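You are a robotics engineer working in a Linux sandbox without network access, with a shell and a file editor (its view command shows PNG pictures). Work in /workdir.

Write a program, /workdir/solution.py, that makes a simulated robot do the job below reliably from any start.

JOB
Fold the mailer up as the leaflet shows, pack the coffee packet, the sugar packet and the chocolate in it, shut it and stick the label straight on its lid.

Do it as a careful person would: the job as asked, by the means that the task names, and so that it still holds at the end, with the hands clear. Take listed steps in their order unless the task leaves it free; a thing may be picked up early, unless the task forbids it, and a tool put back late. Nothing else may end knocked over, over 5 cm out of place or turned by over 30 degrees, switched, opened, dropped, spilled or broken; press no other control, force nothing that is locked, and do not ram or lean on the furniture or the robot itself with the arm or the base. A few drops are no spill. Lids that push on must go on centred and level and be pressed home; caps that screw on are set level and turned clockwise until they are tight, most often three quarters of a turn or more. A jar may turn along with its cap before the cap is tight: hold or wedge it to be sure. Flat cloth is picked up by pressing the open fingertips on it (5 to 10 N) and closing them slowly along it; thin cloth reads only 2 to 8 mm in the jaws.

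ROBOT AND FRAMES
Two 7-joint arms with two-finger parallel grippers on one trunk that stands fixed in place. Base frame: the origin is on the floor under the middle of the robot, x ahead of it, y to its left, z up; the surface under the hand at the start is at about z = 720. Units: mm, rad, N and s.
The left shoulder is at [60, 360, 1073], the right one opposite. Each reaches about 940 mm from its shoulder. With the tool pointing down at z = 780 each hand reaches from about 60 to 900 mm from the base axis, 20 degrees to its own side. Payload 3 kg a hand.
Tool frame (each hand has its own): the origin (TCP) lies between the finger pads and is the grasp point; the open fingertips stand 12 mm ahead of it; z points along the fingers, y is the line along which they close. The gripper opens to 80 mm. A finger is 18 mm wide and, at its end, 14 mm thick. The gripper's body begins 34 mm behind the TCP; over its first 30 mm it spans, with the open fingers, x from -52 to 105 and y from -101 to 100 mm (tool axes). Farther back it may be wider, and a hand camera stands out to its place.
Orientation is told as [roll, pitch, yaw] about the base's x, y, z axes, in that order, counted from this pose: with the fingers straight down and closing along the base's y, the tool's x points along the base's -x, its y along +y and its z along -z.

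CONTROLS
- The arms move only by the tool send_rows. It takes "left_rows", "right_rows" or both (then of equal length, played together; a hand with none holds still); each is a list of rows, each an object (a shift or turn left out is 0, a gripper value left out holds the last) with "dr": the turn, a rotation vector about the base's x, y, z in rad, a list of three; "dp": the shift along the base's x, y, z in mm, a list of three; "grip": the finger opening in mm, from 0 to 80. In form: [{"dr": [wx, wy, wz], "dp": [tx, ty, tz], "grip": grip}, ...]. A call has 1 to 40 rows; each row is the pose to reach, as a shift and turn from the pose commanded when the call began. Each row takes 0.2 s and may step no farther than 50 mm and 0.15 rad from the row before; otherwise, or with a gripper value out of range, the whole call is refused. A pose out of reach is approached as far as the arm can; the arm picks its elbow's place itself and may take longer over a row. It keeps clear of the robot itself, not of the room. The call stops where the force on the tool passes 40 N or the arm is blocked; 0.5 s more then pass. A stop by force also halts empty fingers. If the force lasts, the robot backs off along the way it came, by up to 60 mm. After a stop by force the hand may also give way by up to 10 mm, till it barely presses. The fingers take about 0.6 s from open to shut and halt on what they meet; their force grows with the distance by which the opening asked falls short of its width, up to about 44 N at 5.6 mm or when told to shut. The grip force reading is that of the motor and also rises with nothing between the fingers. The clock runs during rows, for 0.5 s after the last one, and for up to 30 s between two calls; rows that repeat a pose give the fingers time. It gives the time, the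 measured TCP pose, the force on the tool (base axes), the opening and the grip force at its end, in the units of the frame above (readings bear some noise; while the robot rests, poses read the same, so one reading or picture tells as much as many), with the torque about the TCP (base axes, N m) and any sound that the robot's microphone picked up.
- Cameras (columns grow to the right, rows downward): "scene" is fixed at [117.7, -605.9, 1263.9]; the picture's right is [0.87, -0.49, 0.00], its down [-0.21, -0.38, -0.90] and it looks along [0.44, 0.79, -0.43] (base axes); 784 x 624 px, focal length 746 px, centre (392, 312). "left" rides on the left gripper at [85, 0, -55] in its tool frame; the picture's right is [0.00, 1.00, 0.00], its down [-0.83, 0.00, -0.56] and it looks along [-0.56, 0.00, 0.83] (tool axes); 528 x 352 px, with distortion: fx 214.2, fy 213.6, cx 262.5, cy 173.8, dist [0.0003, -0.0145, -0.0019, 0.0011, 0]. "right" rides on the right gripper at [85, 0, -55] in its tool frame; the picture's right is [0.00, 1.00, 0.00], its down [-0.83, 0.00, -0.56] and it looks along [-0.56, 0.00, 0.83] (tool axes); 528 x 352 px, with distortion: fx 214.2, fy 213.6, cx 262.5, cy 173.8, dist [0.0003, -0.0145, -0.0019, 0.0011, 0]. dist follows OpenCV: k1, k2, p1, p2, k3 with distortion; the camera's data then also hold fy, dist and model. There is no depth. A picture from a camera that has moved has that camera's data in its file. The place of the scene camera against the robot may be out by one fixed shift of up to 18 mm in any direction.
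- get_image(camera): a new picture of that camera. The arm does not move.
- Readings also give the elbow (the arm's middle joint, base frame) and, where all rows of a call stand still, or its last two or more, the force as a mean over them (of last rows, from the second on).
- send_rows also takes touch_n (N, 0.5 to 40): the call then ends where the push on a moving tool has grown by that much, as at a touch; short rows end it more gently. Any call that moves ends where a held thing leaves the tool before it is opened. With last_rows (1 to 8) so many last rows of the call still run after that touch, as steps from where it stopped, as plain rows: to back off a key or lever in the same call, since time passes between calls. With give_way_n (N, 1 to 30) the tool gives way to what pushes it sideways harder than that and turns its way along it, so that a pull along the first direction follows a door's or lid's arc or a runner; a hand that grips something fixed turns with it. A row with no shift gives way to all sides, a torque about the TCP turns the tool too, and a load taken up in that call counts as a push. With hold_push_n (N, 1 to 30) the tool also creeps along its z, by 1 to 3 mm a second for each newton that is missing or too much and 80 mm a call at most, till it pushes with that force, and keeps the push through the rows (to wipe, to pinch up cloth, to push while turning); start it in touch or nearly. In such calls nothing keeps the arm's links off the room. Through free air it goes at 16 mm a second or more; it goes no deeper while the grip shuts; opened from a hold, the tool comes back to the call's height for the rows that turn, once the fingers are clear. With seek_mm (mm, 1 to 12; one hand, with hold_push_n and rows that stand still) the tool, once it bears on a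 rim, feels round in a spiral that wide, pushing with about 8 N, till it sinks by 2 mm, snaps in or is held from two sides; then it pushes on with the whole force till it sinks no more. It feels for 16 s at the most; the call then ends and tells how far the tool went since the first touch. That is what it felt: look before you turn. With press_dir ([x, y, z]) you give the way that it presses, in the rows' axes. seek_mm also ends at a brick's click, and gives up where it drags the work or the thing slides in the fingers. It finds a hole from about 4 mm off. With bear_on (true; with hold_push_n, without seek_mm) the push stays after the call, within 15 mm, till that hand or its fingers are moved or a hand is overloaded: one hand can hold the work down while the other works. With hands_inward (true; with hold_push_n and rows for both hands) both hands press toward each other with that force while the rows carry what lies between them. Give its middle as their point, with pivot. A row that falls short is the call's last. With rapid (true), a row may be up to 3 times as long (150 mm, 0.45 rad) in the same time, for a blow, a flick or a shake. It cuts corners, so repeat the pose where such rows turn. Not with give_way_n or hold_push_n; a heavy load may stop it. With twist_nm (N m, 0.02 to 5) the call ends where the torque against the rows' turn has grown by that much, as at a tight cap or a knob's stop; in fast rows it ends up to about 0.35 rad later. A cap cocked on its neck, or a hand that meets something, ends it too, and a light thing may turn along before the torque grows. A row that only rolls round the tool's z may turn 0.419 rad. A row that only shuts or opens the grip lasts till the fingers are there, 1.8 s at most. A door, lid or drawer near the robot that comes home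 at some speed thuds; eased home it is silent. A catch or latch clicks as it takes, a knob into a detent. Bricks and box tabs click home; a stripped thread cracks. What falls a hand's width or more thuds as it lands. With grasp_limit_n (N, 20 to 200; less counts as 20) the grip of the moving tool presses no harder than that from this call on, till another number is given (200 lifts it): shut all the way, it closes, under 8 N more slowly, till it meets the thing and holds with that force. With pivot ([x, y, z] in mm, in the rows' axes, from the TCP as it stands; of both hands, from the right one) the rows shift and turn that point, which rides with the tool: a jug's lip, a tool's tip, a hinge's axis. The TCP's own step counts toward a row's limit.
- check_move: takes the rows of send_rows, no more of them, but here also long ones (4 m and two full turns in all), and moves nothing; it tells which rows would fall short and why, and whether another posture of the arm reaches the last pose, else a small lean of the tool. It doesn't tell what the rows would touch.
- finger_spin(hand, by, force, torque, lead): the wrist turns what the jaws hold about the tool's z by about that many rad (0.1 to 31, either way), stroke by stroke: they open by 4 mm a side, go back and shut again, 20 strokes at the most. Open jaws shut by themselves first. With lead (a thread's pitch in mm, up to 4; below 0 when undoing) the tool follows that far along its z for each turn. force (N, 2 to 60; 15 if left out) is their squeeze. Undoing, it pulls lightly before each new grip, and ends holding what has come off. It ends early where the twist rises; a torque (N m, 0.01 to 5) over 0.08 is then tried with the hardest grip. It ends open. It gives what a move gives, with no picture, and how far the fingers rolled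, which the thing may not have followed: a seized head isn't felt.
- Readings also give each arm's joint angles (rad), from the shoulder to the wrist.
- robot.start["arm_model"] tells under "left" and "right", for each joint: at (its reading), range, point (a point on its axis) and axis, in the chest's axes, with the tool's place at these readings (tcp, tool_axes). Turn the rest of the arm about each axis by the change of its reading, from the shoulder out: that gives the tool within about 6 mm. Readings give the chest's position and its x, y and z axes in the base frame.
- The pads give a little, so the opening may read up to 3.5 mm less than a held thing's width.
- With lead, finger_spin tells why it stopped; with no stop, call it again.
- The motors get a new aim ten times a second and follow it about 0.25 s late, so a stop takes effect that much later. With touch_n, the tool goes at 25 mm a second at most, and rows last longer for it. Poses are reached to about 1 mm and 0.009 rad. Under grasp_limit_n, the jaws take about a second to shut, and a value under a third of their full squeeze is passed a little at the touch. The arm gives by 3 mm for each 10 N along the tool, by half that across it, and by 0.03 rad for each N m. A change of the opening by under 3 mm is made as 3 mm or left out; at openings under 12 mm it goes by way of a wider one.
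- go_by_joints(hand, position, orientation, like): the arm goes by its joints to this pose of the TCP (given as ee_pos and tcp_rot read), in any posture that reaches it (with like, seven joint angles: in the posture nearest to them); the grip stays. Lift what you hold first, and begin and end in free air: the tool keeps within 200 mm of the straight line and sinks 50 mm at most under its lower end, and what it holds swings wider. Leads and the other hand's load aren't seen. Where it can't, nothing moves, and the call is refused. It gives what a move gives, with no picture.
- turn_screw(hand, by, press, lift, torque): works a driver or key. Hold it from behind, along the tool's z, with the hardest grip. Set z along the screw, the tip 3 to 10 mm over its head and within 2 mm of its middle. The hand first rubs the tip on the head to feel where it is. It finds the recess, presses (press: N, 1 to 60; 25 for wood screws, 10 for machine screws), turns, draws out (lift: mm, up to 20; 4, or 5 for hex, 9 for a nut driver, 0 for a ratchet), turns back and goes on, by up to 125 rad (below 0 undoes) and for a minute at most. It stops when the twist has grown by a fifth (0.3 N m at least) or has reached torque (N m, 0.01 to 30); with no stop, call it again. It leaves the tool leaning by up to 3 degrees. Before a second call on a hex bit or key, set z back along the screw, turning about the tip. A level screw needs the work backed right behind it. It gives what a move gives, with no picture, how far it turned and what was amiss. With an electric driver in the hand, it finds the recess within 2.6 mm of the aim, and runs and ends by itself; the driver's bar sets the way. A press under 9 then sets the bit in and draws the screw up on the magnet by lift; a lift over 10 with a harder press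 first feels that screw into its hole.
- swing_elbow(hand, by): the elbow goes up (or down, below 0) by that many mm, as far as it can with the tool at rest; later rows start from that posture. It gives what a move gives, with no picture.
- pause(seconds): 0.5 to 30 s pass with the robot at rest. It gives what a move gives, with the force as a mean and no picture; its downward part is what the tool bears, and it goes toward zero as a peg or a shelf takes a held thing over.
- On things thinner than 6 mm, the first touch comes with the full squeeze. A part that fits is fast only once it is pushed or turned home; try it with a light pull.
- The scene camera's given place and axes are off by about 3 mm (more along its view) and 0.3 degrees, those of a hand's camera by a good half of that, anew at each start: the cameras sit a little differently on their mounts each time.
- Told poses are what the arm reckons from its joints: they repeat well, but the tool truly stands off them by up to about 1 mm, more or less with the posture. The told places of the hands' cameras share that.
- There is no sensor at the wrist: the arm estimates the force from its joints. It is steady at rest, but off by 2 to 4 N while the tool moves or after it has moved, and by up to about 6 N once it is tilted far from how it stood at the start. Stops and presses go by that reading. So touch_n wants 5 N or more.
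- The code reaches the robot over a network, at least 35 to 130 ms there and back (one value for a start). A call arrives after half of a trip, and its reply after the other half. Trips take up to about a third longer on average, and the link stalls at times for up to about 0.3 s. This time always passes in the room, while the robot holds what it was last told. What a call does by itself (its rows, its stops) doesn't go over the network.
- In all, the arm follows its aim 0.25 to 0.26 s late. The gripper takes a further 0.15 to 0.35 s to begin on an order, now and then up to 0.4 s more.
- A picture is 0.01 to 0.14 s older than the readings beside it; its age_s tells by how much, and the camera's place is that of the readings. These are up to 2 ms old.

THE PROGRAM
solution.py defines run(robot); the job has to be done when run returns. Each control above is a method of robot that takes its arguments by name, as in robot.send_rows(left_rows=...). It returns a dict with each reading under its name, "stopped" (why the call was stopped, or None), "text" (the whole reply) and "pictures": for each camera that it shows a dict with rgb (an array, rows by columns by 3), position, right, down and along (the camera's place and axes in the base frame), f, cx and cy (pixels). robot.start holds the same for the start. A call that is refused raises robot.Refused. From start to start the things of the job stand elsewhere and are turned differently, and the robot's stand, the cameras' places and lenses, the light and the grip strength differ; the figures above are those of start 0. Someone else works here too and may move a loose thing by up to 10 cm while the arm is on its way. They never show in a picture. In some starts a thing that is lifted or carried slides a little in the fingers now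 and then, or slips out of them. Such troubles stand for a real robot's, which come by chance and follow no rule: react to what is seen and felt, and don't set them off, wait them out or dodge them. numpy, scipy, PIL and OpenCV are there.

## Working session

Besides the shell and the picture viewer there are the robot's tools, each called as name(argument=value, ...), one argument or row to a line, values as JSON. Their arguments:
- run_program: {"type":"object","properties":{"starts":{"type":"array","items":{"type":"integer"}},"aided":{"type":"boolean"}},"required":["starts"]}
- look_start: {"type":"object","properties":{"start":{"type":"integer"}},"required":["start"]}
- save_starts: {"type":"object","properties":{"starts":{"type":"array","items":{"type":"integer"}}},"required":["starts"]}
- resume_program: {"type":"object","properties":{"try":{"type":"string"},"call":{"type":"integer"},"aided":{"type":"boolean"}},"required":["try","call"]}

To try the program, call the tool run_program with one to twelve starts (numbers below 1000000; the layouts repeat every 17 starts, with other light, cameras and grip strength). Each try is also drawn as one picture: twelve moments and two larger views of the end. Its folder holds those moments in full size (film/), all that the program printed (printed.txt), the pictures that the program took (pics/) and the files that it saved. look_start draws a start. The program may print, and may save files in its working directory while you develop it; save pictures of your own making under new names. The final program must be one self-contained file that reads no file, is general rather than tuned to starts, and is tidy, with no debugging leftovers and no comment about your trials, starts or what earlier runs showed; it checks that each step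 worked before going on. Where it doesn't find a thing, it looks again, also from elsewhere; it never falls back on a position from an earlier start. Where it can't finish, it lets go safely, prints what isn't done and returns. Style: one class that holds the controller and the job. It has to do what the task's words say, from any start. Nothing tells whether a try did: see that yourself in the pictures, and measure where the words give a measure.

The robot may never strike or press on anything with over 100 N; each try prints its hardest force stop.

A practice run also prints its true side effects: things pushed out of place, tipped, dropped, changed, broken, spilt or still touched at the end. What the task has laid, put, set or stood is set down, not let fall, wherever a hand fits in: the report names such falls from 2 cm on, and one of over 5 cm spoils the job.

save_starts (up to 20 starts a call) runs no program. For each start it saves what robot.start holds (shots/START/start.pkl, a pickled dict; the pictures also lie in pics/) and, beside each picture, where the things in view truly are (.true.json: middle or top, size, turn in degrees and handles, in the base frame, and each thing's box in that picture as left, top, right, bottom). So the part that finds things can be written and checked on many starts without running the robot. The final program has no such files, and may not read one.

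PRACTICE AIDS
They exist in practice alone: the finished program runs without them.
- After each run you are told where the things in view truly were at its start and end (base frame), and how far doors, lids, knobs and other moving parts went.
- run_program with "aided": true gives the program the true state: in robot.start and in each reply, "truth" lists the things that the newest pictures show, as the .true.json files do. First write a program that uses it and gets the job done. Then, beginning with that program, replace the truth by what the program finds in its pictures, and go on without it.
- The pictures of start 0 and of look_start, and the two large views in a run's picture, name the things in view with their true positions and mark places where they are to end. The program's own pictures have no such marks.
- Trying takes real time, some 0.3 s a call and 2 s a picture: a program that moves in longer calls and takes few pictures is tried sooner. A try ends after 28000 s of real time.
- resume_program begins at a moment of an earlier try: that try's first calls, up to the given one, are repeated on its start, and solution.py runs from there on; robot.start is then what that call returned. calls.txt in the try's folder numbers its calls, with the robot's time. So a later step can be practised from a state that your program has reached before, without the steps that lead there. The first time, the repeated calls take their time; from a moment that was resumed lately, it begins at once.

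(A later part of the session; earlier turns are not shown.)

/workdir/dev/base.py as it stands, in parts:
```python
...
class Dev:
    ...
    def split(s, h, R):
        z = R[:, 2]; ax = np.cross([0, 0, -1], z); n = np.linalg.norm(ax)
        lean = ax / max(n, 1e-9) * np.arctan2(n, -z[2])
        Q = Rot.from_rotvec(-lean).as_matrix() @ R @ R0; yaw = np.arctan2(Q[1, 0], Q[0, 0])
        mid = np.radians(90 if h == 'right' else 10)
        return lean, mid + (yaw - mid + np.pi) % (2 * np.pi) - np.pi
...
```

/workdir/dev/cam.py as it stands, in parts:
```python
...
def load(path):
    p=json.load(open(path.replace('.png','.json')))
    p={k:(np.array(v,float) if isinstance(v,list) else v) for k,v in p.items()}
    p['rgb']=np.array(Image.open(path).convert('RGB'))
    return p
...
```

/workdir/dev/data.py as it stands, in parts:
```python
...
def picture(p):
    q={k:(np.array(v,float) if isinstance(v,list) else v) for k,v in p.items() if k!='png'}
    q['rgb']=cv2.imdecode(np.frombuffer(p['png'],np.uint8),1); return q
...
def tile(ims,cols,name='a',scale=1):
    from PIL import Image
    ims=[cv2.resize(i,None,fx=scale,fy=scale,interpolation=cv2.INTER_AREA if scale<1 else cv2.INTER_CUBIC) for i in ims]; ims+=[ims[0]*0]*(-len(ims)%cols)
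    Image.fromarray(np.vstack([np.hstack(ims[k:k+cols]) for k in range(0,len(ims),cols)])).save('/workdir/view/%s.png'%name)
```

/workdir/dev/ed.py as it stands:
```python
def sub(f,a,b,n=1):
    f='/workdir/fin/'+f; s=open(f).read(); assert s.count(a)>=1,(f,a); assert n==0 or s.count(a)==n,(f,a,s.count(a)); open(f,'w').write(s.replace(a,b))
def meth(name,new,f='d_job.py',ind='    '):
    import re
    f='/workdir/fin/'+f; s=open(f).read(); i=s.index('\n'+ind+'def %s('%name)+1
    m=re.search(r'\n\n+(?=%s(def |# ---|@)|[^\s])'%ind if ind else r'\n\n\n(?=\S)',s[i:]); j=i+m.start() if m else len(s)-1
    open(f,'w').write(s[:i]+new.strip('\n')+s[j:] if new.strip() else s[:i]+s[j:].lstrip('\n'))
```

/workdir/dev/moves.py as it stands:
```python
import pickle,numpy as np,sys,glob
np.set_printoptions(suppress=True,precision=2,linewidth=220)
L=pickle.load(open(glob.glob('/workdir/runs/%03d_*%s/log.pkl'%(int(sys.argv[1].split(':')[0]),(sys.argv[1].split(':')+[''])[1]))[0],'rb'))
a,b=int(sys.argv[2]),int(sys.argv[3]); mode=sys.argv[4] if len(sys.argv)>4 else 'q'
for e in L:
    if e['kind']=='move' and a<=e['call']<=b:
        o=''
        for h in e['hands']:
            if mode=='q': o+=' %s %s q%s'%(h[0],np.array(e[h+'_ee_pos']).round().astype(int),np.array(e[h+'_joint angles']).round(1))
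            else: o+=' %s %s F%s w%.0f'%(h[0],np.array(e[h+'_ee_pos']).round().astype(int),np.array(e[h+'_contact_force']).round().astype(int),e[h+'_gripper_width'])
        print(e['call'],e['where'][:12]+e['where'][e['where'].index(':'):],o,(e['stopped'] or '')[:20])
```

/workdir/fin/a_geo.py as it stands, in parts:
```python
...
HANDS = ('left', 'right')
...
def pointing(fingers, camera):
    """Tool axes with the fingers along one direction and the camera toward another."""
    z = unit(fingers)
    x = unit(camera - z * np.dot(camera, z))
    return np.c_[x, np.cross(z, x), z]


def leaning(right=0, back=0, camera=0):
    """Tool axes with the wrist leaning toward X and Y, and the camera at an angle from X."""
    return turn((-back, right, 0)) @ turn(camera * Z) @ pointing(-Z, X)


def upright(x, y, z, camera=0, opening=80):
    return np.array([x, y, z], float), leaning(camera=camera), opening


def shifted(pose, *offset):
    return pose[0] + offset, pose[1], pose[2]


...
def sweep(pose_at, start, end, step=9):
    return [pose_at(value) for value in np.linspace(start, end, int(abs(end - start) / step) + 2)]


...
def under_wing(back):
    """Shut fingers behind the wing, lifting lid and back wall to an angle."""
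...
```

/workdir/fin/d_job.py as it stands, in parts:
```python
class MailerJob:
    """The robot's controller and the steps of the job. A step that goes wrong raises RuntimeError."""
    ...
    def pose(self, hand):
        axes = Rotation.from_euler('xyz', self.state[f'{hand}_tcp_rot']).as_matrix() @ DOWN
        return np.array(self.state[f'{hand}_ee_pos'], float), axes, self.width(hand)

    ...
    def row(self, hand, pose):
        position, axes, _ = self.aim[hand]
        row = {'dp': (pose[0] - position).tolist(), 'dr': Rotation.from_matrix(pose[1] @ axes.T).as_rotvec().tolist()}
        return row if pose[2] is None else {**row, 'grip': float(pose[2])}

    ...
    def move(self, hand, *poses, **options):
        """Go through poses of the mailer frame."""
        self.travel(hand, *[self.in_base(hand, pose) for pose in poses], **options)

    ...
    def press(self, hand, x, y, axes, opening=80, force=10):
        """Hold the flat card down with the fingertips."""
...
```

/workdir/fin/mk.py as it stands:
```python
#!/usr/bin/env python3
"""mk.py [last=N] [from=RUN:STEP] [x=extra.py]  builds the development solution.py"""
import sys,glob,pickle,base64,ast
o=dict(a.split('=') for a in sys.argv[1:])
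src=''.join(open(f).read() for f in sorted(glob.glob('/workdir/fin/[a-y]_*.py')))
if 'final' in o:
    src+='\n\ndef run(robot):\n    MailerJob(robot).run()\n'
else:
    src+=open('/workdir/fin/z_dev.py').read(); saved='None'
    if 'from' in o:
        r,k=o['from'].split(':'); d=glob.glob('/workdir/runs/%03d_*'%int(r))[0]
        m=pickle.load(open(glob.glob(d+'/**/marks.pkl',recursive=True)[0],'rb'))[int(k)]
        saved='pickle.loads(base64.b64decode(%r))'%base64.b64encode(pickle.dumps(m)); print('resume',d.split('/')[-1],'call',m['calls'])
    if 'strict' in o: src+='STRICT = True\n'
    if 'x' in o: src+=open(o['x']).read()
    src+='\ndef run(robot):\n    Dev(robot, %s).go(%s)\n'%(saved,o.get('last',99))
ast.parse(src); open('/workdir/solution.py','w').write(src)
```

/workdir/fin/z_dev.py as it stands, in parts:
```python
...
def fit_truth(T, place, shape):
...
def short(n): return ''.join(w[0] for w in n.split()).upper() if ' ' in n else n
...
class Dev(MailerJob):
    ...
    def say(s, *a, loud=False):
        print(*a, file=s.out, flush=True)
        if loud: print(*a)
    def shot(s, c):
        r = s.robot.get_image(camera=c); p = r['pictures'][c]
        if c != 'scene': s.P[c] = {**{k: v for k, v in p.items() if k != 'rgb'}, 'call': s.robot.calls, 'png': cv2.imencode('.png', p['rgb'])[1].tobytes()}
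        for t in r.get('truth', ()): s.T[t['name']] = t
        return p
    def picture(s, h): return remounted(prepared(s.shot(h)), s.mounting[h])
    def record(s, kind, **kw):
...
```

```bash
cd /workdir/runs; for d in 089_*; do a=$(stat -c %Y $d/solution.py); b=$(stat -c %Y $d/printed.txt); echo -n "$d $((b-a))s; "; done; echo; for n in 0 1 5 6 3; do echo == $n; grep -m4 -E "drag_to|get_under" 089_start$n/dev.txt | cut -c1-110; done; cd ../dev; python moves.py 89:t1 44 72 f; grep -n "def get_under_wing" -A20 ../solution.py
```

```text
089_start0 739s; 089_start1 490s; 089_start10 2436s; 089_start12 1967s; 089_start2 305s; 089_start3 1387s; 089_start4 410s; 089_start5 782s; 089_start6 633s; 089_start9 362s; 
== 0
 drag_to_edge c42 [391 107 -86] e[ 0.5  1.5 -0.2] q0.95 
 drag_to_edge c66 [383 109 -89] e[ 0.5  1.5 -0.2] q0.95 
 get_under_wing c91 [370 104 -92] e[ 0.2  0.5 -0.2] q0.88 back=29 LW=22(42)
  TROUBLE c91 the fingers missed the lid [('raise_back_wall', 1055), ('get_under_wing', 1050)]
== 1
 drag_to_edge c46 [434 -50 -90] e[-0.8  0.3 -0. ] q0.95 
 get_under_wing c72 [421 -55 -93] e[-1.5 -1.1  0. ] q0.86 back=26 LW=27(48)
  TROUBLE c72 the fingers missed the lid [('raise_back_wall', 1055), ('get_under_wing', 1050)]
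  TROUBLE c95 stopped in row 2 (right hand): the force on the tool passed its limit at 40 N (the readings are 
== 5
 drag_to_edge c42 [443 -73 -86] e[-0.5  0.7 -0. ] q0.95 
 drag_to_edge c71 [434 -71 -89] e[-0.5  0.8  0. ] q0.95 
 get_under_wing c100 [423 -76 -92] e[-0.2  0.5  0.1] q0.66 back=2(15) LW=27(38)
  TROUBLE c100 the fingers missed the lid [('raise_back_wall', 1055), ('get_under_wing', 1050)]
== 6
 drag_to_edge c41 [333 -40 -90] e[-0.1  1.2  0. ] q0.95 
 get_under_wing c68 [306 -47 -90] e[ 0.8  0.1 -0.1] q0.62 back=27(23) lid=6(38)
  TROUBLE c68 the fingers missed the lid [('raise_back_wall', 1055), ('get_under_wing', 1050)]
 drag_to_edge c100 [328 -41 -90] e[-0.2  0.8 -0.1] q0.72 
== 3
 drag_to_edge c42 [435  31 -91] e[-1.2  1.2 -0. ] q0.95 
 get_under_wing c67 [419  28 -92] e[-2.1  0.6  0.2] q0.86 back=47 LW=12(8)
47 get_under_wi:1036  l [651 162 886] F[-2  4  1] w0 
48 get_under_wi:1037  r [296 -51 745] F[0 1 0] w80 
49 get_under_wi:1038  r [296 -50 720] F[1 3 3] w80 
50 get_under_wi:1039  l [651 150 805] F[0 4 1] w0 
51 get_under_wi:1040  l [650  91 793] F[1 5 1] w0 
52 get_under_wi:1041  r [295 -51 749] F[ 0  0 -1] w80 
53 get_under_wi:1042  r [295 -51 810] F[ 1  0 -2] w80 
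54 get_under_wi:1043  r [420 -49 811] F[ 0  2 -1] w80 
57 get_under_wi:1043  r [419 -50 747] F[0 0 3] w80 
58 get_under_wi:1043  r [420 -50 739] F[0 0 3] w80 stopped in row 8 (ri
59 get_under_wi:1043  r [420 -50 737] F[ 3 -2 11] w80 
60 get_under_wi:1044  l [483  64 868] F[2 6 0] w0 
62 get_under_wi:1045  l [484  63 868] F[2 6 1] w0 r [420 -50 737] F[ 3 -3 12] w80 
63 get_under_wi:1046  l [610  85 848] F[0 4 1] w0 
64 get_under_wi:1047  r [420 -50 737] F[ 3 -2 11] w80 
65 get_under_wi:1047  r [419 -50 799] F[ 1  1 -3] w80 
66 get_under_wi:1047  r [ 424 -266 1010] F[ 1  1 -1] w80 
1032:    def get_under_wing(self):
1033-        """Rock the blank on the table's edge, so that the lid rises and comes down on the left fingers."""
1034-        self.drag_to_edge()
1035-        start = under_wing(20)
1036-        self.move('left', (np.array([260, 200, 200]), pointing((-0.8, 0, -0.6), -Y), 0), shifted(start, 70, 0, 90))
1037-        self.move('right', upright(0, -138, 130, -90), upright(0, -138, 26, -90))
1038-        self.move('right', upright(0, -138, 15 - 0.5 * (129 + self.edge - self.place[0]), -90), step=3)
1039-        self.move('left', shifted(start, 60, 0, 10))
1040-        self.move('left', start, step=15)
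1041-        self.move('right', upright(0, -138, 30, -90), step=3)
1042-        self.move('right', upright(0, -138, 90, -90))
1043-        self.press('right', 0, -14, leaning(0, -19, -90))
1044-        self.move('left', *sweep(under_wing, 20, 100, 5))
1045-        self.wait(10)
1046-        self.move('left', *sweep(under_wing, 100, 45, 5))
1047-        self.release('right')
1048-        self.look({'back': (40, 40), 'lid': (3, 8), 'left wing': (8, 10)}, ['right'])
1049-        if self.shape['back'] < 30:
1050-            raise RuntimeError('the fingers missed the lid')
1051-
1052-    def raise_back_wall(self):
```

```bash
cd /workdir/dev; ls ../runs/089_start6/film ../runs/089_start5/film | tr '\n' ' '; python moves.py 89:t6 42 62 f | cut -c1-90; python - <<'E'
from data import *
ims=[]
for n in (6,5):
    L=[e for e in pickle.load(open('/workdir/runs/089_start%d/log.pkl'%n,'rb')) if e['kind']=='look' and e['name']=='get_under_wing']
    ims.append(picture(L[0]['pics']['right'])['rgb'])
for n in (6,5):
    ims.append(cv2.resize(cv2.imread(sorted(glob.glob('/workdir/runs/089_start%d/film/*'%n))[3])[100:560,60:750,::-1],(528,352)))
tile(ims,2)
E
```

```text
../runs/089_start5/film: 00_0s.png 01_29s.png 02_57s.png 03_91s.png 04_114s.png 05_162s.png 06_207s.png 07_283s.png 08_337s.png 09_443s.png 10_501s.png 11_515s.png  ../runs/089_start6/film: 00_0s.png 01_17s.png 02_42s.png 03_69s.png 04_92s.png 05_124s.png 06_168s.png 07_204s.png 08_254s.png 09_310s.png 10_385s.png 11_419s.png 42 get_under_wi:1036  l [553 168 886] F[0 0 0] w0 
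43 get_under_wi:1037  r [195 -39 746] F[1 1 0] w80 
44 get_under_wi:1038  r [195 -38 719] F[0 0 5] w80 
45 get_under_wi:1039  l [553 158 804] F[-2  2  0] w0 
46 get_under_wi:1040  l [552  98 795] F[ 0  1 -2] w0 
47 get_under_wi:1041  r [194 -38 749] F[0 2 0] w80 
48 get_under_wi:1042  r [195 -38 810] F[2 1 0] w80 
49 get_under_wi:1043  r [319 -40 810] F[1 2 0] w80 
52 get_under_wi:1043  r [319 -40 747] F[ 2 -1  6] w80 
53 get_under_wi:1043  r [318 -39 738] F[-1 -1  4] w80 stopped in row 8 (ri
54 get_under_wi:1043  r [318 -39 737] F[ 2 -1 10] w80 
55 get_under_wi:1043  r [318 -39 737] F[ 2 -2 17] w80 
56 get_under_wi:1044  l [384  73 867] F[2 0 0] w0 
58 get_under_wi:1045  l [384  73 867] F[1 0 0] w0 r [318 -39 737] F[ 0 -1 16] w80 
59 get_under_wi:1046  l [510  92 848] F[-2  1  0] w0 
60 get_under_wi:1047  r [318 -39 737] F[ 0 -1 16] w80 
61 get_under_wi:1047  r [319 -40 797] F[1 2 0] w80 
62 get_under_wi:1047  r [ 419 -255 1011] F[0 1 0] w80 
```

View /workdir/view/a.png

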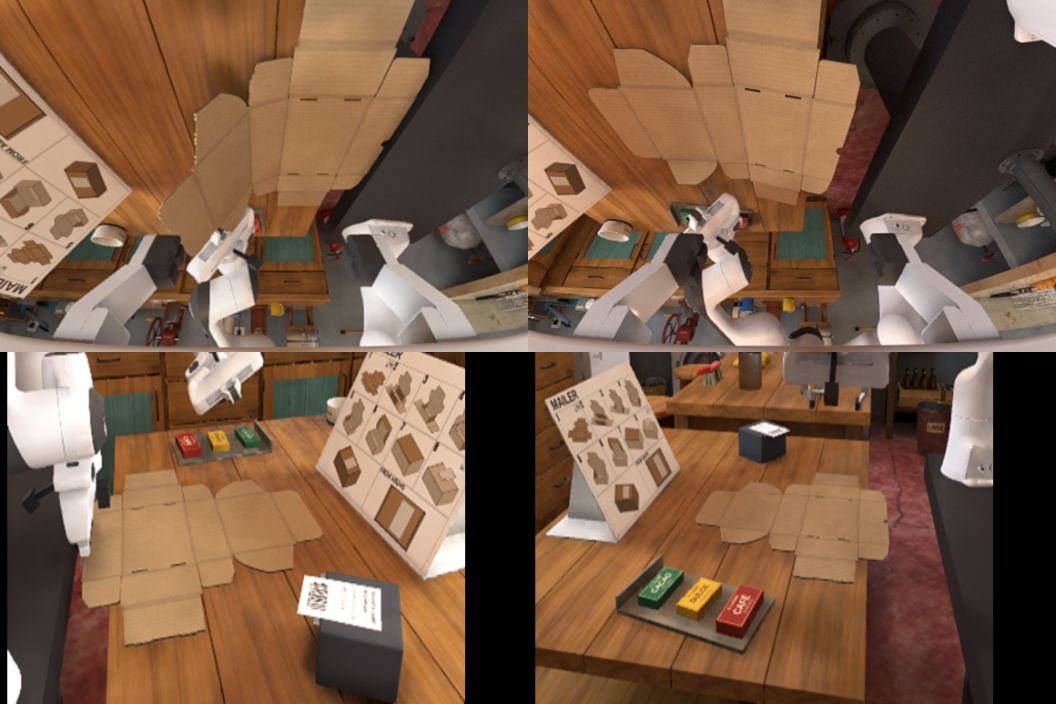

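```bash
cd /workdir/fin; PYTHONPATH=/workdir/dev python - <<'E'
from ed import *
sub('mk.py',"r,k=o['from'].split(':'); d=glob.glob('/workdir/runs/%03d_*'%int(r))[0]","r,k=o['from'].split(':'); r,n=(r.split('s')+['*'])[:2]; d=glob.glob('/workdir/runs/%03d_start%s'%(int(r),n))[0]")
sub('d_job.py',"{**row, 'grip': float(pose[2])}","{**row, 'grip': float(np.clip(pose[2], 0, 80))}")
sub('z_dev.py',"    def picture(s, h):","""    def see(s, tag, *names, cams=('scene',)):
        s.T = {}; s.P = {}
        for c in cams: cv2.imwrite('see_%s_%s.png' % (tag, c), s.shot(c)['rgb'][:, :, ::-1])
        place, seen, _, roll = fit_truth(s.T, s.place, {**s.true_shape, **s.shape}); s.true_shape.update(seen)
        s.say(' see', tag, 'c%d' % s.robot.calls, place, 'roll%.0f' % roll, *['%s=%.0f' % (short(k), seen[k]) for k in names if k in seen], *[np.round(s.state[h + '_contact_force']).astype(int) for h in HANDS], loud=True)
    def picture(s, h):""")
E
cat > /workdir/dev/x1.py <<'E'
def guw(self):
    N=('base','lift','back','lid','left wing','left back ear','front')
    self.place=np.array([383.,109,-89])
    start = under_wing(20)
    self.move('left', (np.array([260, 200, 200]), pointing((-0.8, 0, -0.6), -Y), 0), shifted(start, 70, 0, 90))
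    self.move('right', upright(0, -138, 130, -90), upright(0, -138, 26, -90))
    self.move('right', upright(0, -138, 15 - 0.5 * (129 + self.edge - self.place[0]), -90), step=3)
    self.see('rock',*N)
    self.move('left', shifted(start, 60, 0, 10))
    self.move('left', start, step=15)
    self.move('right', upright(0, -138, 30, -90), step=3)
    self.move('right', upright(0, -138, 90, -90))
    self.see('rest',*N,cams=('scene','left'))
    self.press('right', 0, -14, leaning(0, -19, -90))
    self.see('press',*N,cams=('scene','left'))
    for a,b in ((20,40),(40,55),(55,70),(70,85),(85,100)):
        self.move('left', *sweep(under_wing, a, b, 5)); self.see('b%d'%b,*N,cams=('scene','left'))
    raise KeyError('end')
MailerJob.get_under_wing=guw
E
./mk.py strict=1 from=89s0:1 x=/workdir/dev/x1.py; sed -n 64,68p ../runs/089_start0/calls.txt
```

```text
resume 089_start0 call 16
64 106.1 s get_image
65 106.3 s get_image
66 106.9 s get_image
67 111.9 s send_rows
68 116.1 s send_rows
```

resume_program(
  try="089_start0",
  call=66,
  aided=true,
)

```text
start 0: the program ran to its end; ended at 151 s after 37 calls; force stops 0; side effects: parcel is still touched; picture: runs/090_start0/film.png
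truly, at the start (base frame, mm): mailer middle [459.0, 109.0, 721.0], turned -54.0 degrees; coffee packet middle [476.0, 484.0, 738.0], turned -85.0 degrees; mailer inside top [462.0, 111.0, 723.0], turned -54.0 degrees; sugar packet middle [564.0, 487.0, 737.0], turned -90.0 degrees; chocolate middle [652.0, 490.0, 736.0], turned -86.0 degrees; label middle [600.0, -202.0, 795.0], turned -71.0 degrees; mailer front wall middle [373.0, 48.0, 721.0], turned to 0.0 degrees (shut 90.0, open 0.0); mailer left back ear middle [464.0, 281.0, 721.0], turned to 0.0 degrees (shut 90.0, open 0.0); mailer left lid wing middle [557.0, 333.0, 721.0], turned to 0.0 degrees (shut 90.0, open 0.0); mailer right front ear middle [454.0, -62.0, 721.0], turned to -0.0 degrees (shut 90.0, open 0.0); order board middle [571.0, 487.0, 735.0], turned -88.0 degrees; mailer left inner wall middle [328.0, 291.0, 721.0], turned to 0.0 degrees (shut 90.0, open 0.0); mailer right outer wall middle [543.0, -9.0, 721.0], turned to 0.0 degrees (shut 90.0, open 0.0); mailer left wall top middle [351.0, 259.0, 721.0], turned to 0.0 degrees (shut 90.0, open 0.0); mailer left outer wall middle [374.0, 227.0, 721.0], turned to 0.0 degrees (shut 90.0, open 0.0); mailer left front ear middle [294.0, 159.0, 721.0], turned to -0.0 degrees (shut 90.0, open 0.0)
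truly, at the end (base frame, mm): mailer middle [397.0, 109.0, 721.0], turned -89.0 degrees; mailer inside top [401.0, 109.0, 723.0], turned -89.0 degrees; sugar packet middle [564.0, 487.0, 737.0], turned -90.0 degrees; chocolate middle [652.0, 490.0, 736.0], turned -86.0 degrees; label middle [600.0, -202.0, 795.0], turned -71.0 degrees; mailer front wall middle [292.0, 107.0, 722.0], turned to 0.0 degrees (shut 90.0, open 0.0); mailer back wall middle [503.0, 111.0, 721.0], turned to -0.0 degrees (shut 90.0, open 0.0); mailer left outer wall middle [395.0, 254.0, 721.0], turned to -0.0 degrees (shut 90.0, open 0.0); mailer right outer wall middle [400.0, -36.0, 721.0], turned to -0.0 degrees (shut 90.0, open 0.0); mailer left front ear middle [291.0, 243.0, 722.0], turned to 0.0 degrees (shut 90.0, open 0.0); mailer right front ear middle [296.0, -29.0, 722.0], turned to 0.0 degrees (shut 90.0, open 0.0); mailer left back ear middle [499.0, 247.0, 722.0], turned to 0.0 degrees (shut 90.0, open 0.0); mailer left wall top middle [394.0, 294.0, 722.0], turned to 0.2 degrees (shut 90.0, open 0.0); mailer left inner wall middle [393.0, 333.0, 722.0], turned to -0.0 degrees (shut 90.0, open 0.0); mailer right wall top middle [401.0, -76.0, 722.0], turned to 0.1 degrees (shut 90.0, open 0.0); mailer right back ear middle [504.0, -26.0, 722.0], turned to 0.0 degrees (shut 90.0, open 0.0)
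truly, parts that move: mailer front wall turns from 90 (shut) to 0 (open) degrees: 0 at the start, -1.1 to 0 on the way, 0 at the end; mailer left back ear turns from 90 (shut) to 0 (open) degrees: 0 at the start, 0 to 0 on the way, 0 at the end; mailer left lid wing turns from 90 (shut) to 0 (open) degrees: 0 at the start, 0 to 0 on the way, 0 at the end; mailer right front ear turns from 90 (shut) to 0 (open) degrees: -0 at the start, -0 to -0 on the way, 0 at the end; mailer left inner wall turns from 90 (shut) to 0 (open) degrees: 0 at the start, 0 to 0 on the way, -0 at the end; mailer right outer wall turns from 90 (shut) to 0 (open) degrees: 0 at the start, -0.1 to 0 on the way, -0 at the end; mailer left wall top turns from 90 (shut) to 0 (open) degrees: 0 at the start, 0 to 0.2 on the way, 0.2 at the end; mailer left outer wall turns from 90 (shut) to 0 (open) degrees: 0 at the start, 0 to 0 on the way, -0 at the end
 see rock c20 [397.2 108.7 -89. ] roll-0 base=0 lift=1 back=0 lid=-0 LW=0 LBE=0 front=-1 [ 4  2 -1] [-2 -1 -2]
 see rest c26 [397.3 108.6 -89. ] roll-0 base=0 lift=1 back=0 lid=0 LW=0 LBE=0 front=-1 [ 4  4 -2] [-1 -1 -1]
 see press c35 [397.3 109.  -89. ] roll0 base=0 lift=0 back=-0 lid=0 LW=0 LBE=0 front=0 [ 5  2 -1] [-2 -6  7]
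 see b40 c38 [397.3 109.  -89. ] roll0 base=0 lift=-0 back=-0 lid=0 LW=0 LBE=0 front=0 [4 2 0] [-2 -5  8]
 see b55 c41 [397.3 109.  -89. ] roll0 base=0 lift=-0 back=-0 lid=0 LW=0 LBE=0 front=0 [5 2 0] [-2 -5  7]
 see b70 c44 [397.3 109.  -88.9] roll0 base=0 lift=-0 back=-0 lid=0 LW=0 LBE=0 front=0 [4 2 0] [-2 -4  7]
 see b85 c47 [397.4 109.  -88.9] roll-0 base=0 lift=-0 back=-0 LBE=0 front=0 [5 1 1] [-1 -4  6]
 see b100 c50 [397.4 109.  -88.9] roll0 base=0 lift=-0 back=-0 LBE=0 front=0 [4 2 0] [-2 -4  7]
FAIL #1 'end' [('attempt', 1512), ('attempt', 836), ('loud_step', 1501), ('raise_back_wall', 1055), ('guw', 1567)]
```

```bash
cd /workdir/fin; sed -i "s/    self.place=np.array(\[383.,109,-89\])/    self.place=np.array([397.,109,-89]); self.look({}); self.drag_to_edge(); self.see('drag',*N)/" ../dev/x1.py; ./mk.py strict=1 from=89s0:1 x=/workdir/dev/x1.py
```

```text
resume 089_start0 call 16
```

resume_program(
  try="089_start0",
  call=66,
  aided=true,
)

```text
start 0: the program ran to its end; ended at 152 s after 41 calls; force stops 0; side effects: parcel is still touched; picture: runs/091_start0/film.png
truly, at the start (base frame, mm): mailer middle [459.0, 109.0, 721.0], turned -54.0 degrees; coffee packet middle [476.0, 484.0, 738.0], turned -85.0 degrees; mailer inside top [462.0, 111.0, 723.0], turned -54.0 degrees; sugar packet middle [564.0, 487.0, 737.0], turned -90.0 degrees; chocolate middle [652.0, 490.0, 736.0], turned -86.0 degrees; label middle [600.0, -202.0, 795.0], turned -71.0 degrees; mailer front wall middle [373.0, 48.0, 721.0], turned to 0.0 degrees (shut 90.0, open 0.0); mailer left back ear middle [464.0, 281.0, 721.0], turned to 0.0 degrees (shut 90.0, open 0.0); mailer left lid wing middle [557.0, 333.0, 721.0], turned to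 0.0 degrees (shut 90.0, open 0.0); mailer right front ear middle [454.0, -62.0, 721.0], turned to -0.0 degrees (shut 90.0, open 0.0); order board middle [571.0, 487.0, 735.0], turned -88.0 degrees; mailer left inner wall middle [328.0, 291.0, 721.0], turned to 0.0 degrees (shut 90.0, open 0.0); mailer right outer wall middle [543.0, -9.0, 721.0], turned to 0.0 degrees (shut 90.0, open 0.0); mailer left wall top middle [351.0, 259.0, 721.0], turned to 0.0 degrees (shut 90.0, open 0.0); mailer left outer wall middle [374.0, 227.0, 721.0], turned to 0.0 degrees (shut 90.0, open 0.0); mailer left front ear middle [294.0, 159.0, 721.0], turned to -0.0 degrees (shut 90.0, open 0.0)
truly, at the end (base frame, mm): mailer middle [397.0, 108.0, 721.0], turned -89.0 degrees; mailer inside top [401.0, 108.0, 723.0], turned -89.0 degrees; sugar packet middle [564.0, 487.0, 737.0], turned -90.0 degrees; chocolate middle [652.0, 490.0, 736.0], turned -86.0 degrees; label middle [600.0, -202.0, 795.0], turned -71.0 degrees; mailer front wall middle [292.0, 107.0, 722.0], turned to 0.0 degrees (shut 90.0, open 0.0); mailer back wall middle [503.0, 109.0, 721.0], turned to -0.0 degrees (shut 90.0, open 0.0); mailer left outer wall middle [395.0, 253.0, 721.0], turned to 0.0 degrees (shut 90.0, open 0.0); mailer right outer wall middle [398.0, -37.0, 721.0], turned to -0.0 degrees (shut 90.0, open 0.0); mailer left front ear middle [291.0, 243.0, 722.0], turned to 0.0 degrees (shut 90.0, open 0.0); mailer right front ear middle [294.0, -29.0, 722.0], turned to 0.0 degrees (shut 90.0, open 0.0); mailer left back ear middle [500.0, 246.0, 722.0], turned to 0.0 degrees (shut 90.0, open 0.0); mailer left wall top middle [395.0, 293.0, 722.0], turned to 0.2 degrees (shut 90.0, open 0.0);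 mailer left inner wall middle [395.0, 332.0, 722.0], turned to -0.0 degrees (shut 90.0, open 0.0); mailer right wall top middle [399.0, -77.0, 722.0], turned to 0.1 degrees (shut 90.0, open 0.0); mailer right back ear middle [503.0, -27.0, 722.0], turned to 0.0 degrees (shut 90.0, open 0.0)
truly, parts that move: mailer front wall turns from 90 (shut) to 0 (open) degrees: 0 at the start, -1.1 to 0 on the way, 0 at the end; mailer left back ear turns from 90 (shut) to 0 (open) degrees: 0 at the start, 0 to 0 on the way, 0 at the end; mailer left lid wing turns from 90 (shut) to 0 (open) degrees: 0 at the start, 0 to 0 on the way, 0 at the end; mailer right front ear turns from 90 (shut) to 0 (open) degrees: -0 at the start, -0 to -0 on the way, 0 at the end; mailer left inner wall turns from 90 (shut) to 0 (open) degrees: 0 at the start, 0 to 0 on the way, -0 at the end; mailer right outer wall turns from 90 (shut) to 0 (open) degrees: 0 at the start, -0.1 to 0 on the way, -0 at the end; mailer left wall top turns from 90 (shut) to 0 (open) degrees: 0 at the start, 0 to 0.2 on the way, 0.2 at the end; mailer left outer wall turns from 90 (shut) to 0 (open) degrees: 0 at the start, 0 to 0 on the way, 0 at the end
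 see drag c20 [382.9 107.9 -89.1] roll0 base=-0 lift=1 back=0 LBE=0 front=0 [2 0 0] [ 0 -2 -1]
 see rock c24 [396.6 107.9 -89.3] roll-0 base=0 lift=1 back=-0 lid=-0 LW=0 LBE=0 front=-1 [ 4  2 -1] [-1 -1  0]
 see rest c30 [397.1 107.9 -89.4] roll-0 base=0 lift=1 back=0 lid=0 LW=0 LBE=0 front=-1 [5 2 0] [-1 -2 -1]
 see press c39 [397.  108.  -89.4] roll0 base=0 lift=0 back=-0 lid=0 LW=0 LBE=0 front=0 [ 5  2 -2] [ 0 -4  7]
 see b40 c42 [397.  108.  -89.4] roll0 base=0 lift=-0 back=-0 lid=0 LW=0 LBE=0 front=0 [ 4  3 -1] [ 0 -4  7]
 see b55 c45 [397.  108.  -89.4] roll0 base=0 lift=-0 back=-0 lid=0 LW=0 LBE=0 front=0 [ 6  0 -1] [ 1 -3  6]
 see b70 c48 [397.  108.  -89.4] roll0 base=0 lift=-0 back=-0 lid=0 LW=0 LBE=0 front=0 [5 1 0] [ 0 -4  8]
 see b85 c51 [397.  108.  -89.4] roll0 base=0 lift=0 back=-0 LBE=0 front=0 [4 1 0] [ 0 -4  7]
 see b100 c54 [397.  108.  -89.4] roll0 base=0 lift=0 back=-0 LBE=0 front=0 [ 4  1 -1] [ 1 -3  6]
FAIL #1 'end' [('attempt', 1512), ('attempt', 836), ('loud_step', 1501), ('raise_back_wall', 1055), ('guw', 1567)]
```

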